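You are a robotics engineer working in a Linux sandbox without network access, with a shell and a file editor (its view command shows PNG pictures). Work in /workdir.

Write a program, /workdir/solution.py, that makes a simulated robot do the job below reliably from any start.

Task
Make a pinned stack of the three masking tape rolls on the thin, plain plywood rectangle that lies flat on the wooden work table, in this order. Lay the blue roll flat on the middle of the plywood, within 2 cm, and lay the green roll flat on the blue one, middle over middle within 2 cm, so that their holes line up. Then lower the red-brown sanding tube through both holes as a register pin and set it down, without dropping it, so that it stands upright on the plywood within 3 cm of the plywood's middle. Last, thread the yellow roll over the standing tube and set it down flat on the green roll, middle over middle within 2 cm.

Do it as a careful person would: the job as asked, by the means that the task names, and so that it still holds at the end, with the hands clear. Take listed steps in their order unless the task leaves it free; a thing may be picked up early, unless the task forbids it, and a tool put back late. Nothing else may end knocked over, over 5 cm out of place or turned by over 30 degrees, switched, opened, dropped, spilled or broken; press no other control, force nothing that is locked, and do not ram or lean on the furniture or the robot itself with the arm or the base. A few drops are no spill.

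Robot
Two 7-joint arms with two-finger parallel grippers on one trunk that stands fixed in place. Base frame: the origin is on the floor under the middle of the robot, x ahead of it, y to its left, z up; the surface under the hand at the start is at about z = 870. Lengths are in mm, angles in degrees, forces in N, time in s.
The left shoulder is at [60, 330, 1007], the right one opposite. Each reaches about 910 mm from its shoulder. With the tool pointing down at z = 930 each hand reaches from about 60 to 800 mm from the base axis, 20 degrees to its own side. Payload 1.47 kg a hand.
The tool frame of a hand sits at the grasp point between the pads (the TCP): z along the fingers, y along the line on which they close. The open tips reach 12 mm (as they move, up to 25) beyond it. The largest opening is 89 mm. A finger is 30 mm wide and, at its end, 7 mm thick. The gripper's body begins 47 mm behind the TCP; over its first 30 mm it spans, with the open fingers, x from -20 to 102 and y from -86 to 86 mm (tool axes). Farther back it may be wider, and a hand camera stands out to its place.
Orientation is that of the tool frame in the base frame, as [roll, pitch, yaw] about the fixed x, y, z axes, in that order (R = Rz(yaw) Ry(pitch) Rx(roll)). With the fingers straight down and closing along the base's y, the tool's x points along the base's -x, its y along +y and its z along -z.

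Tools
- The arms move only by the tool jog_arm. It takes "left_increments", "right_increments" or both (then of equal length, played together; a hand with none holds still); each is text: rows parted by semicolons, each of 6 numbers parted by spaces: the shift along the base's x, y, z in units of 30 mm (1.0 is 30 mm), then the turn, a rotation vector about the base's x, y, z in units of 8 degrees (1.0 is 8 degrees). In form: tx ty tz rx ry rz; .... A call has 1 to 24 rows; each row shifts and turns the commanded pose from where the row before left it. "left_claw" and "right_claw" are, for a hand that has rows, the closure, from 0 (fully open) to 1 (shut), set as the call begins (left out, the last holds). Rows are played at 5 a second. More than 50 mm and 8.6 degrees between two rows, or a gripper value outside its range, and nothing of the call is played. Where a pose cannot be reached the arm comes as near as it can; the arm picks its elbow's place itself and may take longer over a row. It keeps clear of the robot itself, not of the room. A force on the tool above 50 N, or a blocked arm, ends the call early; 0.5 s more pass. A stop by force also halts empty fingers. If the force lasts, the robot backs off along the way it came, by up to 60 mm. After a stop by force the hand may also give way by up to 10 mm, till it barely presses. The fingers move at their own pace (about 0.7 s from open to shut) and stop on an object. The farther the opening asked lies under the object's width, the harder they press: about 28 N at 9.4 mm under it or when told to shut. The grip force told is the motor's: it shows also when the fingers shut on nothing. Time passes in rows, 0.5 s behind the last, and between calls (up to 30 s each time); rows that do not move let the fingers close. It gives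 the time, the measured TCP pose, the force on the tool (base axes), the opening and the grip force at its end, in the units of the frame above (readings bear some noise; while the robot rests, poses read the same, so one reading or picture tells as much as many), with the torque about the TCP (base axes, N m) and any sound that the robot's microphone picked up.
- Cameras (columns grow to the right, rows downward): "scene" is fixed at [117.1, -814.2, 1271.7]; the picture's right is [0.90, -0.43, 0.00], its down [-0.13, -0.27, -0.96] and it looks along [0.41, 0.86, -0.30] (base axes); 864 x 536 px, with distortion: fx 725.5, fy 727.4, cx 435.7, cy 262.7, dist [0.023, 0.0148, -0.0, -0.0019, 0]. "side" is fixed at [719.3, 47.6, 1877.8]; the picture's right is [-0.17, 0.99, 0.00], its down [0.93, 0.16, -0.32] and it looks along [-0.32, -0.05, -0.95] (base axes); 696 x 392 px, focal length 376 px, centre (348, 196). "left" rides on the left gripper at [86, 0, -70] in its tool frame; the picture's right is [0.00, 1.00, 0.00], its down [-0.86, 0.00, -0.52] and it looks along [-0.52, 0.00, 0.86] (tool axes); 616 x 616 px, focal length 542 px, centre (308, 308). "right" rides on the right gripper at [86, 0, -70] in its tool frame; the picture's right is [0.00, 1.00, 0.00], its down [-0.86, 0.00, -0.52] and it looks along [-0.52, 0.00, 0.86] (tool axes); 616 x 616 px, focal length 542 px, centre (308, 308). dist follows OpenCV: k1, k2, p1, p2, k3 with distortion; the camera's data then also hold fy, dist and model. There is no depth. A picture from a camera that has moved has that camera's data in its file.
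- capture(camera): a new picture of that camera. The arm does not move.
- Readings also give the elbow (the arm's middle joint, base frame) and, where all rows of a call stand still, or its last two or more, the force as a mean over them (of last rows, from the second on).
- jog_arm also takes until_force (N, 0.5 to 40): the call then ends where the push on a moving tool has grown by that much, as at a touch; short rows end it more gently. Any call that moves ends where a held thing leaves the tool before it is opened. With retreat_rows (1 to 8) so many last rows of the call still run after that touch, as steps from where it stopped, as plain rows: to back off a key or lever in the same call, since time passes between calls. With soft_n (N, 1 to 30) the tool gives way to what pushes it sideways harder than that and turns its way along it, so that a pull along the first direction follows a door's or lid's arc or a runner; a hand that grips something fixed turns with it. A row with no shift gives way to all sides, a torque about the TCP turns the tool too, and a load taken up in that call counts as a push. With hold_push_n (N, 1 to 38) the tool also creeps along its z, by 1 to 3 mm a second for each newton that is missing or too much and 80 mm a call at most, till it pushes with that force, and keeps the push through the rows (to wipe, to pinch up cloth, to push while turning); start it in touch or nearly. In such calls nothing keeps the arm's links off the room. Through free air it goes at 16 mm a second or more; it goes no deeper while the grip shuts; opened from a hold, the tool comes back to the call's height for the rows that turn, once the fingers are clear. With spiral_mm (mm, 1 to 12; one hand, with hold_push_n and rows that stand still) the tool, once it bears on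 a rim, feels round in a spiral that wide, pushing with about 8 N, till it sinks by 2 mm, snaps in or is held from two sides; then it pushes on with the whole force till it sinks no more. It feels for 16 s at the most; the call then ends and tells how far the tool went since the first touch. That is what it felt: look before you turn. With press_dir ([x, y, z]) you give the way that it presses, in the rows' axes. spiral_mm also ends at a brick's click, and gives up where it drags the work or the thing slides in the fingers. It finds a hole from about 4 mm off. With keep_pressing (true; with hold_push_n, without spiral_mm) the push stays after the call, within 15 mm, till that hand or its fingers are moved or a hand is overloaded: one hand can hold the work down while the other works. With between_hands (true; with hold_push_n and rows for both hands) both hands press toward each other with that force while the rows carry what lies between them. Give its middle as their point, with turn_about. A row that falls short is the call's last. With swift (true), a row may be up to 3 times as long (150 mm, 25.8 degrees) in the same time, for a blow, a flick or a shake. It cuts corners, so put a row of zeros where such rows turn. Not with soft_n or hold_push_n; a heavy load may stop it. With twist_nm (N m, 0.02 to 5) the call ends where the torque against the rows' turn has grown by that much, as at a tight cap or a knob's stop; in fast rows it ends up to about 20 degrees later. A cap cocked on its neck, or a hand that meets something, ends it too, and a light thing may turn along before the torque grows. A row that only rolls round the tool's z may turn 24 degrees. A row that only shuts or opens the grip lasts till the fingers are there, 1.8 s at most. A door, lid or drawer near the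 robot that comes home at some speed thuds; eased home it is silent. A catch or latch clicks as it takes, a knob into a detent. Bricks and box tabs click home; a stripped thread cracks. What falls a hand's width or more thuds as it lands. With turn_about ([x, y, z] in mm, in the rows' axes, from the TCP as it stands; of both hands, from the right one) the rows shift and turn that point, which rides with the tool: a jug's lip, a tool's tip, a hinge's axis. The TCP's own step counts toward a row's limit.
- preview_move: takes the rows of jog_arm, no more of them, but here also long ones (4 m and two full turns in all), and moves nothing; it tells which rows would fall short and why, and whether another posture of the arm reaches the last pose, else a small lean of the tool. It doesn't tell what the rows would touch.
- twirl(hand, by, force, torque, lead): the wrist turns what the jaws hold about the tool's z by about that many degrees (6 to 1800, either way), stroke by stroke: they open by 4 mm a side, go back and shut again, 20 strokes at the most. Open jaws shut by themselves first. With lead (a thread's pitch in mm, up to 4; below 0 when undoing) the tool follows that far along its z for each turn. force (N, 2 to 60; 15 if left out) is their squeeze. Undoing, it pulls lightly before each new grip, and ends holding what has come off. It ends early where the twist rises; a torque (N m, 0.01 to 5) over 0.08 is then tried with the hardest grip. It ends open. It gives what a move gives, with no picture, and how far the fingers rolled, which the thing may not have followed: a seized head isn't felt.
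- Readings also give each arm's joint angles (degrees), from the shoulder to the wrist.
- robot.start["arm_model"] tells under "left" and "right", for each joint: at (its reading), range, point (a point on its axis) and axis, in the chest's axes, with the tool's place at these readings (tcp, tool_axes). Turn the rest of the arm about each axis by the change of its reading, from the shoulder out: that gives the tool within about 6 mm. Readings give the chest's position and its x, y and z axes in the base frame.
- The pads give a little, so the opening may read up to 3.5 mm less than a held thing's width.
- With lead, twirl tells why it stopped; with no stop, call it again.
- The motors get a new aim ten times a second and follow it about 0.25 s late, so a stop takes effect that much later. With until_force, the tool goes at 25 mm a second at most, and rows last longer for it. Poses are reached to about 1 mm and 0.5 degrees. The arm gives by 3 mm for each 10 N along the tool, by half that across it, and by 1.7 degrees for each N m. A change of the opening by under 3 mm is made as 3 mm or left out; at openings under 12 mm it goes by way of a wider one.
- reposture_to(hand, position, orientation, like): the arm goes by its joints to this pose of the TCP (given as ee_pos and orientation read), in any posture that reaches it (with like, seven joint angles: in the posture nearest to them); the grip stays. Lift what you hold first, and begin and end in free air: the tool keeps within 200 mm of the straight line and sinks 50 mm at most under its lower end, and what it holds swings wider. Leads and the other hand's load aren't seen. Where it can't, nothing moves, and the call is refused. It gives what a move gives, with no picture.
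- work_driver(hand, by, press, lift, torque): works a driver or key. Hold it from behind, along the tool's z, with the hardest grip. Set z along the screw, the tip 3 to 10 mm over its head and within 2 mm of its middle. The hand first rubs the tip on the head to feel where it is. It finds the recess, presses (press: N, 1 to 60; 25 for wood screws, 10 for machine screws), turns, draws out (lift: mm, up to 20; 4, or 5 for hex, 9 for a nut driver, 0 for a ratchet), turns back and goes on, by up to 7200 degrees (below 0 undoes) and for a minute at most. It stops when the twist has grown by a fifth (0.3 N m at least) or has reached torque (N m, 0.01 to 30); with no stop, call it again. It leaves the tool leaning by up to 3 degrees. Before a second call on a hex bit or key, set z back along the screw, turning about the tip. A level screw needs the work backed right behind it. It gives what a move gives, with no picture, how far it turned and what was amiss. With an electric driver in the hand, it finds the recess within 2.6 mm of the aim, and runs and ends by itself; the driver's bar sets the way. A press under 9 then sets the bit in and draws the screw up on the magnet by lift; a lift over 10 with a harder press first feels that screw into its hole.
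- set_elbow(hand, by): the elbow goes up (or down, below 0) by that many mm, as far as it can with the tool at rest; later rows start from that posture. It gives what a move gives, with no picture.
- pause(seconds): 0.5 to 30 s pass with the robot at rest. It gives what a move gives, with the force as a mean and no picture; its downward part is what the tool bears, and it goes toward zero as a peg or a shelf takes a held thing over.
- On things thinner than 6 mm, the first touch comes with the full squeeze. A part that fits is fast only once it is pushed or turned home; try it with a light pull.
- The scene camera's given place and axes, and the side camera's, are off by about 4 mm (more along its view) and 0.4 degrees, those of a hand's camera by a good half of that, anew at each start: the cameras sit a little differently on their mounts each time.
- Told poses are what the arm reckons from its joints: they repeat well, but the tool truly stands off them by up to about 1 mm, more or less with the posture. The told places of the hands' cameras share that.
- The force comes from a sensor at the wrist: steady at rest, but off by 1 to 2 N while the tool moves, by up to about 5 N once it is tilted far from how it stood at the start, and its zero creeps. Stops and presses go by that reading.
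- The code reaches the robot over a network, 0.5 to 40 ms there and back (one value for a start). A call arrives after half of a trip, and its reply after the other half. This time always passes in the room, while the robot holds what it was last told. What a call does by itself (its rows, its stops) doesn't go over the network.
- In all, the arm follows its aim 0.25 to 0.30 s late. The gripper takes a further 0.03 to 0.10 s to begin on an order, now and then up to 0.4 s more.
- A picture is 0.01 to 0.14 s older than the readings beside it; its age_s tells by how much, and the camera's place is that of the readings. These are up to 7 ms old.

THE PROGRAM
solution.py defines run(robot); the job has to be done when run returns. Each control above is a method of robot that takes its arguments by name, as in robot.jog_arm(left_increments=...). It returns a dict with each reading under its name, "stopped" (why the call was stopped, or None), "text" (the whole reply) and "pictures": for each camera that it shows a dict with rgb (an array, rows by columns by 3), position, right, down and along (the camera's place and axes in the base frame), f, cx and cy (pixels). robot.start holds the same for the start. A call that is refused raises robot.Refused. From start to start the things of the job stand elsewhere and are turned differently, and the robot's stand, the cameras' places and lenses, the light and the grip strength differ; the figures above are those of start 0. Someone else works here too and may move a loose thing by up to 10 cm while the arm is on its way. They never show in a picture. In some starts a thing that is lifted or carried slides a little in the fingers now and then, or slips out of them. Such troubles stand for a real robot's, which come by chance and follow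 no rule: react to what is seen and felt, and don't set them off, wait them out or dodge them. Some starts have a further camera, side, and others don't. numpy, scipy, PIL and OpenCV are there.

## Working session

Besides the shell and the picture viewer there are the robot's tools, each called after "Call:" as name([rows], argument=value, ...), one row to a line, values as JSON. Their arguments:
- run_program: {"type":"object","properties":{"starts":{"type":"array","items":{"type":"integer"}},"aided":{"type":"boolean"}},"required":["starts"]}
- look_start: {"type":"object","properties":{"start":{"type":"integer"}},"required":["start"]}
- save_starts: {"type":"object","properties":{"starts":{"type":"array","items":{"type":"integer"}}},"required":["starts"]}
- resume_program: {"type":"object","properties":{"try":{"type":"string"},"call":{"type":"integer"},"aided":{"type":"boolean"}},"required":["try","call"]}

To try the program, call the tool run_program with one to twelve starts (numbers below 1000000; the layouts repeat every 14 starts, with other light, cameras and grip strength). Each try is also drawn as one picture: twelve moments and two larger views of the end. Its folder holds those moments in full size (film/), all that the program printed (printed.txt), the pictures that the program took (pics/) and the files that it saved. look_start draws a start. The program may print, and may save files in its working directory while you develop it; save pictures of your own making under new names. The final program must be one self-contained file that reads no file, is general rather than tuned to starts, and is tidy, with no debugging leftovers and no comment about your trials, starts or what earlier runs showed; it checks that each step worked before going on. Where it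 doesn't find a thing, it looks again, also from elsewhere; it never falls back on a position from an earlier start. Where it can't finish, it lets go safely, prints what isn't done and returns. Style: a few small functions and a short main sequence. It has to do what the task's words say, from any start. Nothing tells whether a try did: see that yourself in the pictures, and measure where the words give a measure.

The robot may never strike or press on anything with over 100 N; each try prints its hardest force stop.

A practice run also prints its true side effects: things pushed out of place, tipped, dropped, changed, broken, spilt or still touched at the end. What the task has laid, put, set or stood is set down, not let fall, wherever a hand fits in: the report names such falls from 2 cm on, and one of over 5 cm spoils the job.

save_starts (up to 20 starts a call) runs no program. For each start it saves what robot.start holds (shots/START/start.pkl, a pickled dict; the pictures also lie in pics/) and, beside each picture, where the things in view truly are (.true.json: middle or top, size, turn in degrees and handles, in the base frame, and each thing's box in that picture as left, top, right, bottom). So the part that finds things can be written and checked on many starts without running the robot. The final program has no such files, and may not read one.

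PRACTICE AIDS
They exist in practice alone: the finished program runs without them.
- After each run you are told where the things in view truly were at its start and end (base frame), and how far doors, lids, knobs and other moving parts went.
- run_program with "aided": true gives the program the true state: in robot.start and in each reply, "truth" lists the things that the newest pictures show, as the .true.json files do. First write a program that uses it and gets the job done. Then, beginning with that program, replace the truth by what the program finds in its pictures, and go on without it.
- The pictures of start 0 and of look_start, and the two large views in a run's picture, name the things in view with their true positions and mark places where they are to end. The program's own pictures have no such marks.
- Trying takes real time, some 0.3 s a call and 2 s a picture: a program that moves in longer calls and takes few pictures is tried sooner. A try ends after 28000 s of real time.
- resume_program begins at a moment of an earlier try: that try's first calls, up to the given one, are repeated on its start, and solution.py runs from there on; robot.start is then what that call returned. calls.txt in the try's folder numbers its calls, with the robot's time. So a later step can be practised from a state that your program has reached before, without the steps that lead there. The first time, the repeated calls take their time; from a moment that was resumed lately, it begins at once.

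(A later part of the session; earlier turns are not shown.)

```bash
cd /workdir; cat src/a_see.py
```

```text
"""Stack three tape rolls on a plywood sheet, with a sanding tube as the register pin.

Each round surveys the table with the hand cameras, takes the first step that is not
yet done and carries it out, so that a thing that was moved or lost is simply found
and fetched again. Lengths are in mm and angles in degrees, in the base frame.
"""
from collections import namedtuple
from itertools import product

import cv2
import numpy as np
from scipy.spatial.transform import Rotation

UP = np.array([0.0, 0.0, 1.0])
TABLE = 870.0
SHEET_SIZE = (250.0, 170.0)
SHEET_TOP = TABLE + 6.0
CLUTTER_TOP = TABLE + 130.0       # taken as the height of whatever else is on the table

Shape = namedtuple("Shape", "radius wall height")
ROLL = Shape(54.0, 16.0, 24.0)
TUBE = Shape(18.5, 37.0, 110.0)   # counts as solid: its bore plays no part

# The steps in their order, with the height of each thing's underside in the stack.
SEATS = {"blue": SHEET_TOP, "green": SHEET_TOP + ROLL.height,
         "tube": SHEET_TOP, "yellow": SHEET_TOP + 2 * ROLL.height}
LABELS = {"blue": "blue roll", "green": "green roll", "tube": "sanding tube", "yellow": "yellow roll"}


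class Setback(Exception):
    """A step did not go as planned."""


# ---------------------------------------------------------------- geometry

def unit(vector):
    return vector / np.linalg.norm(vector, axis=-1, keepdims=True)


def apart(a, b):
    """Distance between two points as seen from above."""
    return np.hypot(*(a[:2] - b[:2]))


def upright_to(axis):
    """The least turn that takes the vertical onto an axis."""
    return Rotation.align_vectors([axis], [UP])[0]


class Thing(namedtuple("Thing", "name centre axis")):
    """A roll or the tube, as a thick-walled cylinder."""

    @property
    def shape(self):
        return TUBE if self.name == "tube" else ROLL

    @property
    def lean(self):
        return np.degrees(np.arccos(min(1.0, abs(self.axis[2]))))

    @property
    def half_height(self):
        lean = np.radians(self.lean)
        return self.shape.height / 2 * np.cos(lean) + self.shape.radius * np.sin(lean)

    @property
    def bottom(self):
        return self.centre[2] - self.half_height

    def resting(self, place, bottom, axis=UP):
        """The same thing over a place, with its underside at the given height."""
        thing = self._replace(axis=axis)
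        return thing._replace(centre=np.r_[place[:2], bottom + thing.half_height])

    def gap(self, points):
        """Distance of points from the surface, negative inside."""
        radius, wall, height = self.shape
        offset = points - self.centre
        along = offset @ self.axis
        across = np.sqrt(np.abs(np.einsum("...i,...i", offset, offset) - along ** 2))
        return np.maximum(np.abs(across - radius + wall / 2) - wall / 2, np.abs(along) - height / 2)

    def core(self):
        """Points spread along the middle of the material."""
        radius, wall, height = self.shape
        angle = np.linspace(0, 8 * np.pi, 57)
        local = np.c_[(radius - wall / 2) * np.cos(angle), (radius - wall / 2) * np.sin(angle),
                      np.linspace(-0.4, 0.4, 57) * height]
        return self.centre + upright_to(self.axis).apply(local)


# ---------------------------------------------------------------- seeing

def grown(mask, pixels):
    disc = cv2.getStructuringElement(cv2.MORPH_ELLIPSE, (2 * pixels + 1, 2 * pixels + 1))
    return cv2.dilate(mask.astype(np.uint8), disc) > 0


def without_specks(mask, pixels):
    return grown(~grown(~mask, pixels), pixels)


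def blobs(mask, join):
    """Pixel coordinates of a mask's larger patches; patches close together count as one."""
    count, labels = cv2.connectedComponents(grown(mask, join).astype(np.uint8))
    labels = labels * mask
    sizes = np.bincount(labels.ravel(), minlength=count)
    return [cv2.findNonZero((labels == n).astype(np.uint8)).reshape(-1, 2)
            for n in 1 + np.argsort(-sizes[1:])[:4] if sizes[n] > 80]


class View:
    """A hand camera's picture, sorted by colour into the task's things and bare wood."""

    WOOD = np.array([0.19, 0.27])  # log(red / green) and log(green / blue) of the table

    def __init__(self, picture, cast=None):
        self.origin = np.array(picture["position"])
        self.axes = np.array([picture["right"], picture["down"], picture["along"]])
        self.focal, self.middle = picture["f"], np.array([picture["cx"], picture["cy"]])
        logs = np.log(cv2.GaussianBlur(picture["rgb"].astype(np.float32), (0, 0), 1.2) + 4)
        self.light, tint = logs[..., 0], logs[..., :2] - logs[..., 1:]
        woody = (np.abs(tint - self.WOOD).max(axis=2) < 0.16) & (self.light > np.log(90))
        if cast is None:
            cast = np.median(tint[woody], axis=0) - self.WOOD if woody.any() else np.zeros(2)
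        self.cast = cast
        red, yellow = np.moveaxis(tint - cast, 2, 0)
        self.masks = {
            "blue": without_specks((yellow < -0.15) & (red + yellow < -0.33), 1),
            "green": without_specks((red < -0.17) & (yellow - red > 0.64), 1),
            "yellow": without_specks((yellow > 0.62) & (np.abs(red - 0.28) < 0.25), 1),
            "tube": self.filled((red > 0.3) & (red - yellow > 0.17) & ~grown(red > 0.95, 4))}
        self.wood = ((red > 0.125) & (yellow > 0.13) & (yellow < 0.58) & (np.abs(yellow - red - 0.08) < 0.15)
                     & (self.light > np.log(55)))

    @staticmethod
    def filled(mask):
        """Fill each patch out to its hull, which takes in the tube's dark mouth."""
        full = np.zeros(mask.shape, np.uint8)
        for pixels in blobs(mask, 2):
            cv2.fillConvexPoly(full, cv2.convexHull(pixels), 1)
        return full > 0

    def rays(self, pixels):
        return unit(np.c_[(pixels - self.middle) / self.focal, np.ones(len(pixels))] @ self.axes)

    def on_level(self, pixels, height):
        rays = self.rays(pixels)
        return self.origin + rays * (height - self.origin[2]) / rays[:, 2:]

    def slopes(self, points):
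        local = (points - self.origin) @ self.axes.T
        return local[..., :2] / np.maximum(local[..., 2:], 1.0)

    def sample(self, image, points):
        """The values that an image of this view has at points in space; NaN outside it."""
        pixels = (self.middle + self.focal * self.slopes(points)).astype(np.float32)
        values = cv2.remap(image.astype(np.float32), pixels.reshape(-1, pixels.shape[-2], 2), None,
                           cv2.INTER_LINEAR, borderValue=np.nan)
        return values.reshape(points.shape[:-1])

    def behind_fingers(self, points):
        """Whether the wide open fingers may hide these points."""
        slopes = self.slopes(points)
        return (np.abs(slopes[..., 0]) > 0.33) & (slopes[..., 1] > 0.13)

    def outline(self, name):
        """Rays along the border of a colour, and whether each is a free edge against wood."""
        mask = self.masks[name]
        border = grown(mask, 1) & grown(~mask, 1)
        free = grown(self.wood & ~grown(mask, 2), 5)
        rows, columns = np.nonzero(border)
        return self.rays(np.c_[columns, rows]), free[rows, columns]

    def misses(self, thing, rays, samples=160):
        """By how much rays pass a thing's silhouette; negative where they hit it."""
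        depths = (rays @ (thing.centre - self.origin))[:, None] + np.linspace(-62, 62, samples)
        return thing.gap(self.origin + rays[:, None] * depths[..., None]).min(axis=1)


def fit(view, guess, rise=0.0, lean=0.0):
    """Move a guess till its silhouette matches the picture; None if it cannot be made to.

    Its height and lean are expected to be off by about `rise` and `lean`. An edge that
    does not border on wood may be where something hides the thing, so it need only lie
    within the silhouette.
    """
    rays, free = view.outline(guess.name)
    near = np.flatnonzero(view.misses(guess, rays, 20) < 25)
    if len(near) < 50:
        return None
    near = near[np.linspace(0, len(near) - 1, 160).astype(int)]
    rays, free = rays[near], free[near]
    spread = np.array([30.0, 30.0, rise, lean, lean, 0.5])  # the last is the blur of the edges
    across = np.radians(upright_to(guess.axis).as_matrix().T[:2])

    def moved(change):
        return Thing(guess.name, guess.centre + change[:3], unit(guess.axis + change[3:5] @ across))

    def errors(change):
        misses = view.misses(moved(change), rays) - change[5]
        return np.where(free, misses, np.maximum(misses, -1.5))

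    change, loose = np.zeros(6), spread > 0
    stiffness = np.diag(3 / spread[loose] ** 2)
    for scale in (12, 12, 8, 8, 5, 5, 3, 3, 2, 2, 1, 1, 1):
        now = errors(change)
        slope = np.array([errors(change + step) - errors(change - step) for step in 0.5 * np.eye(6)[loose]])
        weighted = slope / (1 + (now / scale) ** 2)
        change[loose] -= np.linalg.solve(weighted @ slope.T + stiffness + 0.3 * np.eye(loose.sum()),
                                         weighted @ now + stiffness @ change[loose])
    thing = moved(change)
    matched = np.mean(np.abs(errors(change)) < 2.5)
    bare = np.mean(view.sample(view.wood & ~view.masks[guess.name], thing.core()) > 0.5)
    return thing if matched > 0.85 and bare < 0.1 else None


def visible_part(view, thing):
    return np.mean(view.sample(view.masks[thing.name], thing.core()) > 0.5)


def settled(view, thing, floor):
    """Fit a thing anew as resting squarely on a floor, or on rolls lying there, if it seems to."""
    if thing.name == "tube":
        level, slack = floor, 30
    else:
        level, slack = floor + ROLL.height * max(0, round((thing.centre[2] - floor) / ROLL.height - 0.5)), 9
    if thing.lean < 7:
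        rest = thing.resting(thing.centre, level)
    elif thing.name == "tube" and thing.lean > 75:
        rest, slack = thing.resting(thing.centre, level, unit(thing.axis * [1, 1, 0])), 12
    else:
        return thing
    return abs(rest.centre[2] - thing.centre[2]) < slack and fit(view, rest) or thing


def guesses(view, name):
    """Ways in which the patches of a thing's colour could be that thing."""
    for pixels in blobs(view.masks[name], 8):
        thing = Thing(name, np.zeros(3), UP)
        points = view.on_level(pixels, TABLE + thing.half_height)[:, :2].astype(np.float32)
        middle = np.array(cv2.minEnclosingCircle(points)[0])
        lengthwise = np.r_[np.linalg.eigh(np.cov(points.T))[1][:, 1], 0]
        sideways = np.cross(lengthwise, UP)
        toward = lengthwise if name == "tube" else sideways
        for axis in (UP, toward, unit(UP + toward), unit(UP - toward)):
            yield thing.resting(middle, TABLE, axis)


def search(views, name):
    """Find a thing wherever and however it lies; gives it with the view that shows most of it."""
    best, most = (None, None), 0.45
    for view in views:
        for guess in guesses(view, name):
            thing = fit(view, guess, rise=15, lean=15)
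            if thing and thing.bottom > TABLE - 30 and visible_part(view, thing) > most:
                best, most = (thing, view), visible_part(view, thing)
                break
    return best


def edges_on(view, grid):
    """Over a grid of points: the way up the nearest sharp edge, and how unlike plain wood it is."""
    light = np.where(view.behind_fingers(grid), np.nan, view.sample(view.light, grid))
    slope = np.dstack(np.gradient(light))
    weight = np.sum(slope ** 2, axis=2, keepdims=True) ** 3
    slope = cv2.GaussianBlur(slope * weight, (5, 5), 1.5) / (cv2.GaussianBlur(weight, (5, 5), 1.5) + 1e-30)[..., None]
    size = np.linalg.norm(slope, axis=2) + 1e-9
    sharp = np.clip(size / 0.02 - 1, 0, 1)
    unlike = np.maximum(sharp, 1 - view.sample(view.wood, grid))
    on_thing = view.sample(grown(np.any(list(view.masks.values()), axis=0), 12), grid)
    return np.dstack([slope * (sharp / size)[..., None], unlike]) * (1 - on_thing)[..., None]


def find_sheet(views):
    """The middle of the plywood: a plain rectangle of its size, brighter than what borders it."""
    step = 2.0
    x, y = np.meshgrid(np.arange(60, 940, step), np.arange(-480, 480, step))
    grid = np.dstack([x, y, np.full(x.shape, SHEET_TOP)])
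    maps = np.array([edges_on(view, grid) for view in views])
    up_y, up_x, unlike = np.moveaxis(np.nansum(maps, axis=0) / np.isfinite(maps).sum(axis=0).clip(1), 2, 0)
    # Summed over an area, the inflow tells how much of its border gets brighter inward.
    inflow = -(np.gradient(up_y, axis=0) + np.gradient(up_x, axis=1))
    patch = np.dstack(np.meshgrid(*[np.arange(-80, 81) * step] * 2))
    score = np.zeros(x.shape)
    for angle in np.radians(np.arange(0, 180, 2)):
        axes = np.array([[np.cos(angle), -np.sin(angle)], [np.sin(angle), np.cos(angle)]])
        depth = (np.divide(SHEET_SIZE, 2) - np.abs(patch @ axes)).min(axis=2)
        whole, inner = np.clip(depth / step + 0.5, 0, 1), depth > 10
        edged = cv2.filter2D(inflow, -1, whole) * step / (2 * sum(SHEET_SIZE))
        score = np.maximum(score, edged - 3 * cv2.filter2D(unlike, -1, inner / inner.sum()))
    return grid.reshape(-1, 3)[score.argmax()] if score.max() > 0.55 else None


def clutter_distance(view):
    """For each pixel, how far it is from anything but bare wood and the task's things."""
    known = grown(np.any(list(view.masks.values()), axis=0), 7)
    clutter = without_specks(~view.wood & ~known, 3)
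    rows, columns = np.indices(clutter.shape).reshape(2, -1)
    hidden = view.behind_fingers(view.origin + 100 * view.rays(np.c_[columns, rows])).reshape(clutter.shape)
    distance = cv2.distanceTransform((~clutter | hidden).astype(np.uint8), cv2.DIST_L2, 3)
    return np.where(hidden, np.nan, np.minimum(distance, 200))


class Scene:
    """What a set of views from above shows: the plywood, the things and the clutter."""

    def __init__(self, views):
        self.views = views
        self.clutter = [clutter_distance(view) for view in views]
        self.sheet = find_sheet(views)
        self.things = {}
        if self.sheet is not None:
            found = {name: self.in_stack(name) or self.anywhere(name) for name in SEATS}
            self.things = {name: thing for name, thing in found.items() if thing}

    def floor(self, place):
        return SHEET_TOP if apart(place, self.sheet) < 120 else TABLE

    def in_stack(self, name):
        """The thing, if it is at its place in the stack; others may hide most of it there."""
        guess = Thing(name, None, UP).resting(self.sheet, SEATS[name])
        things = [fit(view, guess) for view in self.views if not view.behind_fingers(self.sheet)]
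        things = [thing for thing in things if thing]
        return guess._replace(centre=np.mean([thing.centre for thing in things], axis=0)) if things else None

    def anywhere(self, name):
        thing, view = search(self.views, name)
        return thing and settled(view, thing, self.floor(thing.centre))

    def track(self, view, thing):
        """Measure a thing again from close by; it has to be about where it was."""
        near = fit(view, thing)
        if thing.lean > 0:
            near = fit(view, thing, rise=8, lean=8)
            near = near and settled(view, near, self.floor(near.centre))
        if not near or apart(near.centre, thing.centre) > 15:
            raise Setback(f"the {LABELS[thing.name]} is no longer where it was")
        self.things[thing.name] = near
        return near

    def thing_gaps(self, balls, apart_from):
        """How far balls (x, y, z, radius) are from the nearest of the task's other things."""
        gaps = [thing.gap(balls[:, :3]) for name, thing in self.things.items() if name != apart_from]
        return np.min(gaps + [np.full(len(balls), 200.0)], axis=0) - balls[:, 3]

    def clutter_gaps(self, balls):
        """How far balls are from clutter: a place is free if any view sees wood behind it."""
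        points = balls[:, :3]
        gaps = np.fmax.reduce([view.sample(distance, points) * ((points - view.origin) @ view.axes[2]) / view.focal
                               for view, distance in zip(self.views, self.clutter)])
        return np.maximum(np.nan_to_num(gaps, nan=200), points[:, 2] - CLUTTER_TOP) - balls[:, 3]
```

```bash
cd /workdir; cat src/b_move.py; cat src/z_debug.py
```

```text
# ---------------------------------------------------------------- moving
# A hand's pose is [x, y, z, heading, pitch, roll]. With all angles at zero the fingers point
# down and the camera is on their far side; a negative pitch swings the fingertips forward.

FINGERS_DOWN = Rotation.from_euler("x", 180, degrees=True)
WIDE_OPEN = 89.0
PARKING = (410, 170)                                # x and distance to the arm's own side
LOOKOUTS = [(330, 260), (530, 80), (560, 300)]


def rotation_of(pose):
    return Rotation.from_euler("ZYX", pose[3:], degrees=True) * FINGERS_DOWN


def pose_of(position, rotation):
    return np.r_[position, (rotation * FINGERS_DOWN).as_euler("ZYX", degrees=True)]


def raised(pose, by):
    return np.r_[pose[:3] + by * UP, pose[3:]]


def backed_off(pose, by=55):
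    return np.r_[pose[:3] - by * rotation_of(pose).apply(UP), pose[3:]]


class Arm:
    """One arm, with its gripper, its camera and the thing that it holds."""

    def __init__(self, robot, name):
        self.robot, self.name, self.reading = robot, name, robot.start
        self.side = 1 if name == "left" else -1
        self.shoulder = np.array([60.0, 330.0 * self.side, 1007.0])
        self.cast = None  # the camera's colour cast
        self.held = None  # in the tool's frame

    def read(self, key):
        return self.reading[f"{self.name}_{key}"]

    @property
    def pose(self):
        """The measured pose; its heading is counted the way the last joint is wound."""
        pose = pose_of(self.read("ee_pos"), Rotation.from_euler("xyz", self.read("orientation"), degrees=True))
        pose[3] += 360 * round((self.side * self.read("joint angles")[6] - pose[3]) / 360)
        return pose

    def rows(self, poses, step, turn):
        path = [self.pose]
        for pose in poses:
            shift, swing = np.linalg.norm((pose - path[-1]).reshape(2, 3), axis=1)
            path += list(np.linspace(path[-1], pose, 2 + int(max(shift / step, swing / turn)))[1:])
        return [np.r_[(b[:3] - a[:3]) / 30, (rotation_of(b) * rotation_of(a).inv()).as_rotvec(degrees=True) / 8]
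                for a, b in zip(path, path[1:])]

    def play(self, control, rows, **options):
        options[f"{self.name}_increments"] = ";".join(" ".join(f"{value:.4f}" for value in row) for row in rows)
        return control(**options)

    def reaches(self, *poses):
        try:
            return "fall short" not in self.play(self.robot.preview_move, self.rows(poses, 120, 25)[:24])["text"]
        except self.robot.Refused:
            return False

    def feel(self, pose, force, step=5):
        """Move straight to a pose; tells whether a touch of that force ended the move."""
        rows = self.rows([pose], step, 7)
        for first in range(0, len(rows), 24):
            self.reading = self.play(self.robot.jog_arm, rows[first:first + 24],
                                     **({"until_force": force} if force else {}))
            if self.reading["stopped"]:
                self.check_hold()
                return True
        return False

    def move(self, pose, step=40, force=None):
        """Move straight to a pose, which has to be reached freely."""
        if self.feel(pose, force, step):
            raise Setback(f"the {self.name} arm was stopped: {self.reading['stopped']}")
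        if np.abs(self.pose - pose).max() > 8:
            raise Setback(f"the {self.name} arm fell short")

    def grip(self, opening):
        closure = float(np.clip(1 - opening / WIDE_OPEN, 0, 1))
        self.reading = self.play(self.robot.jog_arm, [np.zeros(6)], **{f"{self.name}_claw": closure})

    def look(self):
        self.reading = self.robot.pause(seconds=0.5)
        view = View(self.robot.capture(camera=self.name)["pictures"][self.name], self.cast)
        self.cast = view.cast
        return view

    def go_up(self, place=PARKING):
        """Rise clear of the table and go to a place from which the camera overlooks it."""
        self.feel(raised(self.pose, max(0, CLUTTER_TOP + 50 - self.pose[2])), None, 25)
        self.feel(np.array([place[0], place[1] * self.side, TABLE + 470, 0, -40, 0]), None, 40)
        self.grip(WIDE_OPEN)

    @property
    def load(self):
        """The held thing, in the base frame."""
        return self.load_at(self.pose)

    @load.setter
    def load(self, thing):
        back = rotation_of(self.pose).inv()
        self.held = Thing(thing.name, back.apply(thing.centre - self.pose[:3]), back.apply(thing.axis))

    def load_at(self, pose):
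        turn = rotation_of(pose)
        return Thing(self.held.name, pose[:3] + turn.apply(self.held.centre), turn.apply(self.held.axis))

    def pose_for(self, place, bottom, heading):
        """The pose that holds the load squarely over a place, its underside at the given height."""
        pose = pose_of(np.zeros(3), upright_to(self.load.axis).inv() * rotation_of(self.pose))
        pose[3] = heading
        pose[:3] = self.held.resting(place, bottom).centre - self.load_at(pose).centre
        return pose

    def check_hold(self):
        """Raise if the opening shows that the fingers have lost their load."""
        if self.held and self.read("gripper_width") < self.held.shape.wall - 7:
            name, self.held = self.held.name, None
            raise Setback(f"the {LABELS[name]} is not in the fingers")

    def check_load(self):
        """Look at the load, which may have slid in the fingers; gives the view."""
        view = self.look()
        self.check_hold()
        load = fit(view, self.load, rise=5, lean=5)
        if not load:
            raise Setback(f"the {LABELS[self.held.name]} is not held as it should be")
        self.load = load
        return view

    def wrist_at(self, pose):
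        """About where the middle of the wrist is with the hand at a pose."""
        along = rotation_of(pose).apply(UP)
        behind = pose[:3] - 247 * along
        inward = self.shoulder - behind
        return behind + 76 * unit(inward - (inward @ along) * along)

    def balls(self, pose, opening):
        """The hand and wrist as balls (x, y, z, radius)."""
        pad = opening / 2
        half = [(x, pad + 3.5, z, 4) for x in (-11, 0, 11) for z in (20, 8, -4)]
        half += [(0, pad + 8, 8, 6), (0, pad + 8, -6, 6), (0, pad + 11, -21, 10), (0, pad + 24, -34, 9),
                 (0, pad + 38, -46, 10), (0, 27, -70, 27), (0, 18, -115, 34)]
        balls = np.array([(x, sign * y, z, radius) for x, y, z, radius in half for sign in (1, -1)]
                         + [(0, 0, -70, 27), (-42, 0, -100, 24), (88, 0, -80, 20), (0, 0, -170, 45),
                            (0, 0, -240, 50)], float)
        balls[:, :3] = pose[:3] + rotation_of(pose).apply(balls[:, :3])
        return np.vstack([balls, np.r_[self.wrist_at(pose), 55]])


# ---------------------------------------------------------------- planning

Grip = namedtuple("Grip", "heading tilt side end")

TUBE_SHIFT = np.array([6.0, 0.0, 0.0])  # these two leave room for a finger between
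THREAD_SHIFT = 11.0                     # the tube and the wall of the yellow roll


def opening_for(thing):
    return thing.shape.wall + 25


def grasp_pose(thing, grip):
    """The pose that takes a roll by its wall, or the tube near one end.

    The hand is tilted about the line on which it closes, so the pads stay flat on the thing.
    """
    tilt = np.radians(grip.tilt)
    if thing.name == "tube":
        offset = [-16 * np.sin(tilt), 0, TUBE.height / 2 - 25 + 16 * np.cos(tilt)]
    else:  # the fingers' lowest corner stays 5 mm over the roll's underside
        offset = [-7, 44 * grip.side, 5 - ROLL.height / 2 + 15 * np.sin(tilt) + 25 * np.cos(tilt)]
    axis = thing.axis * grip.end
    slant = np.degrees(np.arctan2(axis[1], axis[0])) if thing.lean > 45 else 0
    frame = upright_to(axis) * Rotation.from_euler("z", slant + grip.heading, degrees=True)
    return pose_of(thing.centre + frame.apply(offset), frame * rotation_of([0, 0, 0, 0, -grip.tilt, 0]))


def awkwardness(arm, pose, opening, name, scene):
    """How strained and how cramped a hand would be at a pose; infinite if it can't be there."""
    outward = pose[:3] - arm.shoulder
    twist = pose[3] - np.degrees(np.arctan2(outward[1], outward[0]))
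    stretch = np.linalg.norm(arm.wrist_at(pose) - arm.shoulder)
    if abs(twist) > 125 or stretch > 640:
        return np.inf
    balls = arm.balls(pose, opening)
    to_things = scene.thing_gaps(balls, name)
    if to_things.min() < 0 or (balls[:, 2] - balls[:, 3]).min() < TABLE + 1:
        return np.inf
    cramped = np.sum(np.clip(20 - np.r_[to_things, scene.clutter_gaps(balls)], 0, None) ** 2) / 150
    return (cramped + (twist / 50) ** 2 + (max(0, stretch - 590) / 20) ** 2 + (max(0, 300 - stretch) / 50) ** 2
            + stretch / 400)


def choose_grip(arms, thing, scene, failed):
    """The easiest reachable grip on a thing, away from those that have failed."""
    tilts = (38, 48) if thing.name == "yellow" else (20, 30, 38, 48, 60)
    sides = (0,) if thing.name == "tube" else (1, -1)
    ends = (1, -1) if thing.lean > 60 else (np.sign(thing.axis[2]),)
    options = []
    for grip in (Grip(*values) for values in product(range(-180, 180, 15), tilts, sides, ends)):
        pose = grasp_pose(thing, grip)
        tried = sum(np.abs(pose - other).max() < 25 for other in failed)
        options += [(awkwardness(arm, pose, opening_for(thing), thing.name, scene)
                     + (grip.tilt / 30) ** 2 + 3 * tried, arm, grip, pose) for arm in arms]
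    for cost, arm, grip, pose in sorted(options, key=lambda option: option[0])[:40]:
        if cost < np.inf and arm.reaches(raised(backed_off(pose), 90), backed_off(pose), pose, raised(pose, 60)):
            return arm, grip
    raise Setback(f"no hand can get at the {LABELS[thing.name]}")


def target(arm, heading, scene):
    """Where the middle of an arm's load belongs in the stack."""
    name = arm.held.name
    if name == "blue":
        return scene.sheet
    if name == "green":
        return scene.things["blue"].centre
    if name == "tube":
        return scene.things["green"].centre + TUBE_SHIFT
    pose = arm.pose_for(scene.sheet, SEATS[name], heading)
    inward = unit((scene.sheet - pose[:3]) * [1, 1, 0])
    forward = np.array([np.cos(np.radians(heading)), np.sin(np.radians(heading)), 0])
    return scene.things["tube"].centre - THREAD_SHIFT * unit(inward + 0.5 * forward)


def carrying_height(arm, place, heading, scene):
    """A height for the load's underside: low if the way is free, else over everything."""
    low, name = max(TABLE + 75, arm.load.bottom), arm.held.name
    start = arm.pose_for(arm.load.centre, low, arm.pose[3])
    for pose in np.linspace(start, arm.pose_for(place, low, heading), 25):
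        load = np.c_[arm.load_at(pose).core(), np.full(57, arm.held.shape.wall / 2)]
        balls = np.vstack([arm.balls(pose, arm.held.shape.wall), load])
        if min(scene.thing_gaps(balls, name).min(), scene.clutter_gaps(load).min()) < 14:
            return CLUTTER_TOP + 5
    return low


def choose_heading(arm, place_at, bottom, scene):
    """The easiest reachable heading for setting the load down."""
    options = []
    for heading in range(-150, 151, 10):
        place = place_at(heading)
        pose = arm.pose_for(place, bottom, heading)
        cost = awkwardness(arm, raised(pose, 5), arm.read("gripper_width"), arm.held.name, scene)
        if arm.held.name == "yellow" and bottom == SEATS["yellow"]:
            cost += (apart(place, scene.things["green"].centre) / 5) ** 2
        options.append((cost + ((heading - arm.pose[3]) / 120) ** 2, heading, pose))
    for cost, heading, pose in sorted(options, key=lambda option: option[0]):
        if cost < np.inf and arm.reaches(raised(pose, CLUTTER_TOP - bottom), pose, backed_off(pose)):
            return heading
    raise Setback(f"the {LABELS[arm.held.name]} cannot be brought to its place with this grip")


# ---------------------------------------------------------------- the job

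RESTS_ON = {"blue": (), "green": ("blue",), "tube": ("green",), "yellow": ("tube",)}
ROUNDS = 16


def pick_up(arm, thing, grip, scene):
    """Come down on a thing, looking again on the way, grip it and lift it off."""
    arm.grip(opening_for(thing))
    arm.move(raised(backed_off(grasp_pose(thing, grip)), 90))
    thing = scene.track(arm.look(), thing)
    arm.move(backed_off(grasp_pose(thing, grip)), step=5, force=8)
    thing = scene.track(arm.look(), thing)
    pose = grasp_pose(thing, grip)
    if arm.feel(pose, force=6, step=4) and np.linalg.norm((arm.pose - pose)[:3]) > 7:
        raise Setback(f"the fingers met something on their way to the {LABELS[thing.name]}")
    arm.grip(thing.shape.wall - 8)
    arm.load = thing._replace(axis=thing.axis * grip.end)
    arm.check_hold()
    arm.move(raised(arm.pose, 25), step=10)
    arm.check_load()


def carry(arm, place, heading, scene):
    height = carrying_height(arm, place, heading, scene)
    start = arm.pose_for(arm.load.centre, height, arm.pose[3])
    arm.move(raised(arm.pose, max(start[2] - arm.pose[2], height - arm.load.bottom)), step=20)
    arm.move(arm.pose_for(place, height, heading), step=25)
    return height


def lower_until_borne(arm, bottom):
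    """Lower the load till something bears it, which should be at the given height."""
    touched = arm.feel(raised(arm.pose, bottom - 10 - arm.load.bottom), force=3, step=1.6)
    if not touched or arm.load.bottom > bottom + 8:
        raise Setback(f"the {LABELS[arm.held.name]} did not come to rest where it should")


def release(arm):
    arm.held = None
    arm.grip(arm.read("gripper_width") + 9)
    arm.move(backed_off(arm.pose), step=8)


def add_to_stack(arm, scene):
    """Bring the load over the stack, line it up by sight at each height and set it down."""
    name = arm.held.name
    heading = choose_heading(arm, lambda option: target(arm, option, scene), SEATS[name], scene)
    height = carry(arm, target(arm, heading, scene), heading, scene)
    stack_top = max([SEATS[name]] + [scene.things[other].bottom + scene.things[other].shape.height
                                     for other in RESTS_ON[name]])
    for bottom in sorted({min(height, stack_top + 14), SEATS[name] + 14}, reverse=True):
        view = arm.check_load()
        for other in RESTS_ON[name]:
            scene.track(view, scene.things[other])
        place = target(arm, heading, scene)
        arm.move(arm.pose_for(place, arm.load.bottom, heading), step=5, force=5)
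        arm.move(arm.pose_for(place, bottom, heading), step=5, force=5)
    arm.check_load()
    lower_until_borne(arm, SEATS[name])
    release(arm)


def set_aside(arm, place, scene):
    bottom = scene.floor(place)
    heading = choose_heading(arm, lambda option: place, bottom, scene)
    carry(arm, place, heading, scene)
    arm.move(arm.pose_for(place, bottom + 14, heading), step=5, force=5)
    lower_until_borne(arm, bottom)
    release(arm)


def survey(arms):
    """Look over the table, from further places too while something is missing."""
    views = [arm.look() for arm in arms]
    scene = Scene(views)
    for place, arm in product(LOOKOUTS, arms):
        if len(scene.things) == len(SEATS):
            break
        arm.go_up(place)
        views.append(arm.look())
        arm.go_up()
        scene = Scene(views)
    return scene


def is_done(name, scene):
    thing = scene.things.get(name)
    if not thing or thing.lean > 0 or abs(thing.bottom - SEATS[name]) > 1:
        return False
    below = {"green": "blue", "yellow": "green"}.get(name)
    middle = scene.things[below].centre if below else scene.sheet
    return apart(thing.centre, middle) < (24 if name == "tube" else 16)


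def run(robot):
    arms = [Arm(robot, "left"), Arm(robot, "right")]
    for arm in arms:
        arm.go_up()
    failed = []
    for _ in range(ROUNDS):
        scene = survey(arms)
        name = next((name for name in SEATS if not is_done(name, scene)), None)
        if name is None:
            print("The stack is complete.")
            return
        if name not in scene.things:
            print("not found", name)
            return
        arm, grip = choose_grip(arms, scene.things[name], scene, failed)
        try:
            pick_up(arm, scene.things[name], grip, scene)
            add_to_stack(arm, scene)
        except Setback as setback:
            print(setback)
            if arm.held:
                return
            arm.move(backed_off(arm.pose), step=8)
        arm.go_up()


# ---- development logging (not part of the final program)
import pickle as _pk, time as _tm
_run = run
_LOG = []
def _f(v, n=1): return '[' + ' '.join(f'{x:.{n}f}' for x in np.ravel(v)) + ']'
class _Robot:
    def __init__(s, r): s.r = r; s.start = r.start; s.Refused = r.Refused; s.truth = r.start.get('truth'); s.n = 0; s.clock = 0; s.pic = 0
    def __getattr__(s, k):
        def call(**kw):
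            out = getattr(s.r, k)(**kw); s.n += 1
            s.clock = out.get('clock', s.clock)
            if out.get('truth') and k == 'capture': s.truth = out['truth']
            if k == 'capture': _LOG.append((s.n, kw['camera'], out.get('truth')))
            if k == 'preview_move':
                if 'short' in out['text']: print('   preview:', out['text'][:110])
            elif out.get('stopped'):
                a = 'left' if 'left_increments' in kw else 'right'
                print(f'   #{s.n} t{s.clock} stopped:', out['stopped'], 'F', out[a + '_wrist_force'], 'w', out[a + '_gripper_width'], [l for l in out['text'].split('\n') if 'sound' in l])
            elif 'sound' in out.get('text', ''): print(f'   #{s.n} t{s.clock}', [l for l in out['text'].split('\n') if 'sound' in l])
            return out
        return call
_R = [None]
def _err(th):
    T = _R[0].truth
    if not T or th is None: return ''
    c = [t for t in T if ('sleeve' if th.name == 'tube' else 'roll') in t['name']]
    if not c: return ''
    t = min(c, key=lambda t: np.linalg.norm(t['centre'] - th.centre))
    return f" err{_f(th.centre - t['centre'])} tilt{t['tilt']}"
def _s(th): return 'None' if th is None else f'{th.name}{_f(th.centre, 0)} lean{th.lean:.1f}{_err(th)}'
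def _wrap(owner, name, show):
    old = owner[name] if isinstance(owner, dict) else getattr(owner, name)
    def new(*a, **k):
        out = old(*a, **k); print(f'#{_R[0].n} t{_R[0].clock} {name}:', show(out, *a)); return out
    if isinstance(owner, dict): owner[name] = new
    else: setattr(owner, name, new)
def _sc(sc):
    return f'sheet {sc.sheet} views {len(sc.views)} ' + '; '.join(f'{t.name}{_f(t.centre, 0)}{t.lean:.0f}' for t in sc.things.values())
_wrap(globals(), 'survey', lambda sc, *a: _sc(sc))
_wrap(globals(), 'choose_grip', lambda o, arms, th, *a: f'{th.name} {o[0].name} {tuple(map(int, o[1]))}')
_wrap(globals(), 'choose_heading', lambda o, *a: o)
_wrap(globals(), 'carrying_height', lambda o, *a: o)
_wrap(globals(), 'lower_until_borne', lambda o, arm, b: f'bottom-seat {arm.load.bottom - b:.1f} J{_f(arm.read("joint angles"), 0)}')
_wrap(Scene, 'track', lambda o, *a: _s(o))
_wrap(Arm, 'check_load', lambda o, arm: f'{_s(arm.load)} held{_f(arm.held.centre)} w{arm.read("gripper_width")} g{arm.read("grip_force")}')
def run(robot):
    _R[0] = _Robot(robot)
    import io, contextlib, traceback
    buf = io.StringIO()
    try:
        with contextlib.redirect_stdout(buf):
            try: _run(_R[0])
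            except Exception: traceback.print_exc(file=buf); raise
    finally:
        open('log.txt', 'w').write(buf.getvalue()); _pk.dump(_LOG, open('truth.pkl', 'wb'))
        print('\n'.join(l for l in buf.getvalue().split('\n') if l and l[0] not in '# '))
```

Call:
run_program(starts=[1,5,8], aided=true)

```text
start 1: the program ran to its end; ended at 314 s after 232 calls; force stops 0; side effects: none; picture: runs/004_start1/film.png
truly, at the start (base frame, mm): masking tape roll middle [659.0, -171.0, 882.0], turned -155.0 degrees; plywood template middle [358.0, -93.0, 873.0], turned -108.0 degrees; masking tape roll middle [674.0, -14.0, 882.0], turned 175.0 degrees; sanding sleeve middle [392.0, 167.0, 925.0], turned 165.0 degrees; masking tape roll middle [539.0, 136.0, 882.0], turned 178.0 degrees; wide parts organizer second latch middle [363.0, 323.0, 963.0], turned to 0.0 degrees (shut 0.0, open 55.0); upper parts organizer second latch middle [395.0, 495.0, 1078.0], turned to 0.0 degrees (shut 0.0, open 55.0); wide parts organizer lid middle [535.0, 500.0, 976.0], turned to -0.0 degrees (shut 0.0, open 110.0); hold-down block middle [640.0, -350.0, 900.0], turned -100.0 degrees
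truly, at the end (base frame, mm): masking tape roll middle [356.0, -92.0, 888.0], turned 126.0 degrees; plywood template middle [358.0, -93.0, 873.0], turned -108.0 degrees; masking tape roll middle [357.0, -89.0, 912.0], turned 100.0 degrees; sanding sleeve middle [362.0, -90.0, 931.0], turned 75.0 degrees; masking tape roll middle [361.0, -77.0, 936.0], turned 109.0 degrees; wide parts organizer second latch middle [363.0, 323.0, 963.0], turned to 0.0 degrees (shut 0.0, open 55.0); upper parts organizer second latch middle [395.0, 495.0, 1078.0], turned to 0.0 degrees (shut 0.0, open 55.0)
truly, parts that move: wide parts organizer second latch turns from 0 (shut) to 55 (open) degrees: 0 at the start, 0 to 0 on the way, 0 at the end; upper parts organizer second latch turns from 0 (shut) to 55 (open) degrees: 0 at the start, 0 to 0 on the way, 0 at the end; wide parts organizer lid turns from 0 (shut) to 110 (open) degrees: -0 at the start, -0 to -0 on the way, -0 at the end; work table left upper drawer slides from 0 (shut) to 320 (open) mm: 0 at the start, 0 to 0 on the way, 0 at the end; work table middle upper drawer slides from 0 (shut) to 320 (open) mm: 0 at the start, 0 to 0 on the way, 0 at the end; upper parts organizer lid turns from 0 (shut) to 110 (open) degrees: -0 at the start, -0 to -0 on the way, -0 at the end
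The stack is complete.

start 5: the program ran to its end; ended at 125 s after 92 calls; force stops 0; side effects: none; picture: runs/004_start5/film.png
truly, at the start (base frame, mm): masking tape roll middle [561.0, -124.0, 882.0], turned 173.0 degrees; plywood template middle [315.0, -8.0, 873.0], turned 89.0 degrees; masking tape roll middle [561.0, 7.0, 882.0], turned 93.0 degrees; sanding sleeve middle [486.0, 211.0, 925.0], turned -64.0 degrees; masking tape roll middle [710.0, 169.0, 882.0], turned 144.0 degrees; wide parts organizer second latch middle [317.0, 371.0, 963.0], turned to 0.0 degrees (shut 0.0, open 55.0); hold-down block middle [590.0, -300.0, 900.0], turned -100.0 degrees; routing jig middle [345.0, -480.0, 895.0], turned 88.0 degrees; spring clamp middle [680.0, -359.0, 879.0], turned 170.0 degrees; parts tub middle [700.0, -255.0, 895.0], turned 93.0 degrees; hold-down block middle [675.0, -490.0, 900.0], turned 100.0 degrees; upper parts organizer second latch middle [346.0, 543.0, 1078.0], turned to 0.0 degrees (shut 0.0, open 55.0); work table middle upper drawer middle [388.0, 190.0, 713.0], slid to 0.0 (shut 0.0, open 320.0); work table left upper drawer middle [388.0, -269.0, 713.0], slid to 0.0 (shut 0.0, open 320.0); wide parts organizer lid middle [487.0, 549.0, 976.0], turned to -0.0 degrees (shut 0.0, open 110.0); wide parts organizer middle [488.0, 541.0, 918.0], turned -83.0 degrees
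truly, at the end (base frame, mm): masking tape roll middle [316.0, -9.0, 888.0], turned 169.0 degrees; plywood template middle [315.0, -8.0, 873.0], turned 89.0 degrees; masking tape roll middle [561.0, 7.0, 882.0], turned 93.0 degrees; sanding sleeve middle [486.0, 211.0, 925.0], turned -64.0 degrees; masking tape roll middle [710.0, 169.0, 882.0], turned 144.0 degrees; wide parts organizer second latch middle [317.0, 371.0, 963.0], turned to 0.0 degrees (shut 0.0, open 55.0)
truly, parts that move: wide parts organizer second latch turns from 0 (shut) to 55 (open) degrees: 0 at the start, 0 to 0 on the way, 0 at the end; upper parts organizer second latch turns from 0 (shut) to 55 (open) degrees: 0 at the start, 0 to 0 on the way, 0 at the end; work table middle upper drawer slides from 0 (shut) to 320 (open) mm: 0 at the start, 0 to 0 on the way, 0 at the end; work table left upper drawer slides from 0 (shut) to 320 (open) mm: 0 at the start, 0 to 0 on the way, 0 at the end; wide parts organizer lid turns from 0 (shut) to 110 (open) degrees: -0 at the start, -0 to -0 on the way, -0 at the end; work table middle lower drawer slides from 0 (shut) to 320 (open) mm: 0 at the start, 0 to 0 on the way, 0 at the end; upper parts organizer lid turns from 0 (shut) to 110 (open) degrees: -0 at the start, -0 to -0 on the way, -0 at the end
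not found blue

start 8: the program ran to its end; ended at 180 s after 125 calls; force stops 0; side effects: tape roll is still touched; picture: runs/004_start8/film.png
truly, at the start (base frame, mm): masking tape roll middle [655.0, -153.0, 882.0], turned -118.0 degrees; plywood template middle [449.0, 60.0, 873.0], turned -84.0 degrees; masking tape roll middle [620.0, 14.0, 882.0], turned -179.0 degrees; sanding sleeve middle [554.0, 228.0, 925.0], turned -89.0 degrees; masking tape roll middle [688.0, 175.0, 882.0], turned 121.0 degrees; wide parts organizer second latch middle [413.0, 373.0, 963.0], turned to 0.0 degrees (shut 0.0, open 55.0); upper parts organizer second latch middle [445.0, 545.0, 1078.0], turned to 0.0 degrees (shut 0.0, open 55.0); work table middle upper drawer middle [488.0, 190.0, 713.0], slid to 0.0 (shut 0.0, open 320.0)
truly, at the end (base frame, mm): masking tape roll middle [452.0, 60.0, 888.0], turned -53.0 degrees; plywood template middle [449.0, 60.0, 873.0], turned -84.0 degrees; masking tape roll middle [451.0, 60.0, 912.0], turned -153.0 degrees; sanding sleeve middle [458.0, 61.0, 931.0], turned -14.0 degrees; masking tape roll middle [686.0, 177.0, 906.0], turned 123.0 degrees; wide parts organizer second latch middle [413.0, 373.0, 963.0], turned to 0.0 degrees (shut 0.0, open 55.0); parts tub middle [800.0, -255.0, 895.0], turned 93.0 degrees; green-marked serving board middle [1070.0, 28.0, 1001.0], turned 2.0 degrees; wide parts organizer middle [586.0, 542.0, 918.0], turned -83.0 degrees; wide parts organizer lid middle [585.0, 550.0, 976.0], turned to -0.0 degrees (shut 0.0, open 110.0); serving board middle [1116.0, 148.0, 914.0], turned 89.0 degrees; serving board middle [1117.0, 147.0, 931.0], turned 89.0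 degrees; serving board middle [1117.0, 147.0, 896.0], turned 89.0 degrees; serving board middle [1116.0, 146.0, 966.0], turned 89.0 degrees; serving board middle [1118.0, 146.0, 949.0], turned 89.0 degrees; serving board middle [1115.0, 147.0, 984.0], turned 89.0 degrees
truly, parts that move: wide parts organizer second latch turns from 0 (shut) to 55 (open) degrees: 0 at the start, 0 to 0 on the way, 0 at the end; upper parts organizer second latch turns from 0 (shut) to 55 (open) degrees: 0 at the start, 0 to 0 on the way, 0 at the end; work table middle upper drawer slides from 0 (shut) to 320 (open) mm: 0 at the start, 0 to 0 on the way, 0 at the end; work table left upper drawer slides from 0 (shut) to 320 (open) mm: 0 at the start, 0 to 0 on the way, 0 at the end; wide parts organizer lid turns from 0 (shut) to 110 (open) degrees: -0 at the start, -0 to -0 on the way, -0 at the end; upper parts organizer lid turns from 0 (shut) to 110 (open) degrees: -0 at the start, -0 to -0 on the way, -0 at the end
the yellow roll is not held as it should be
```

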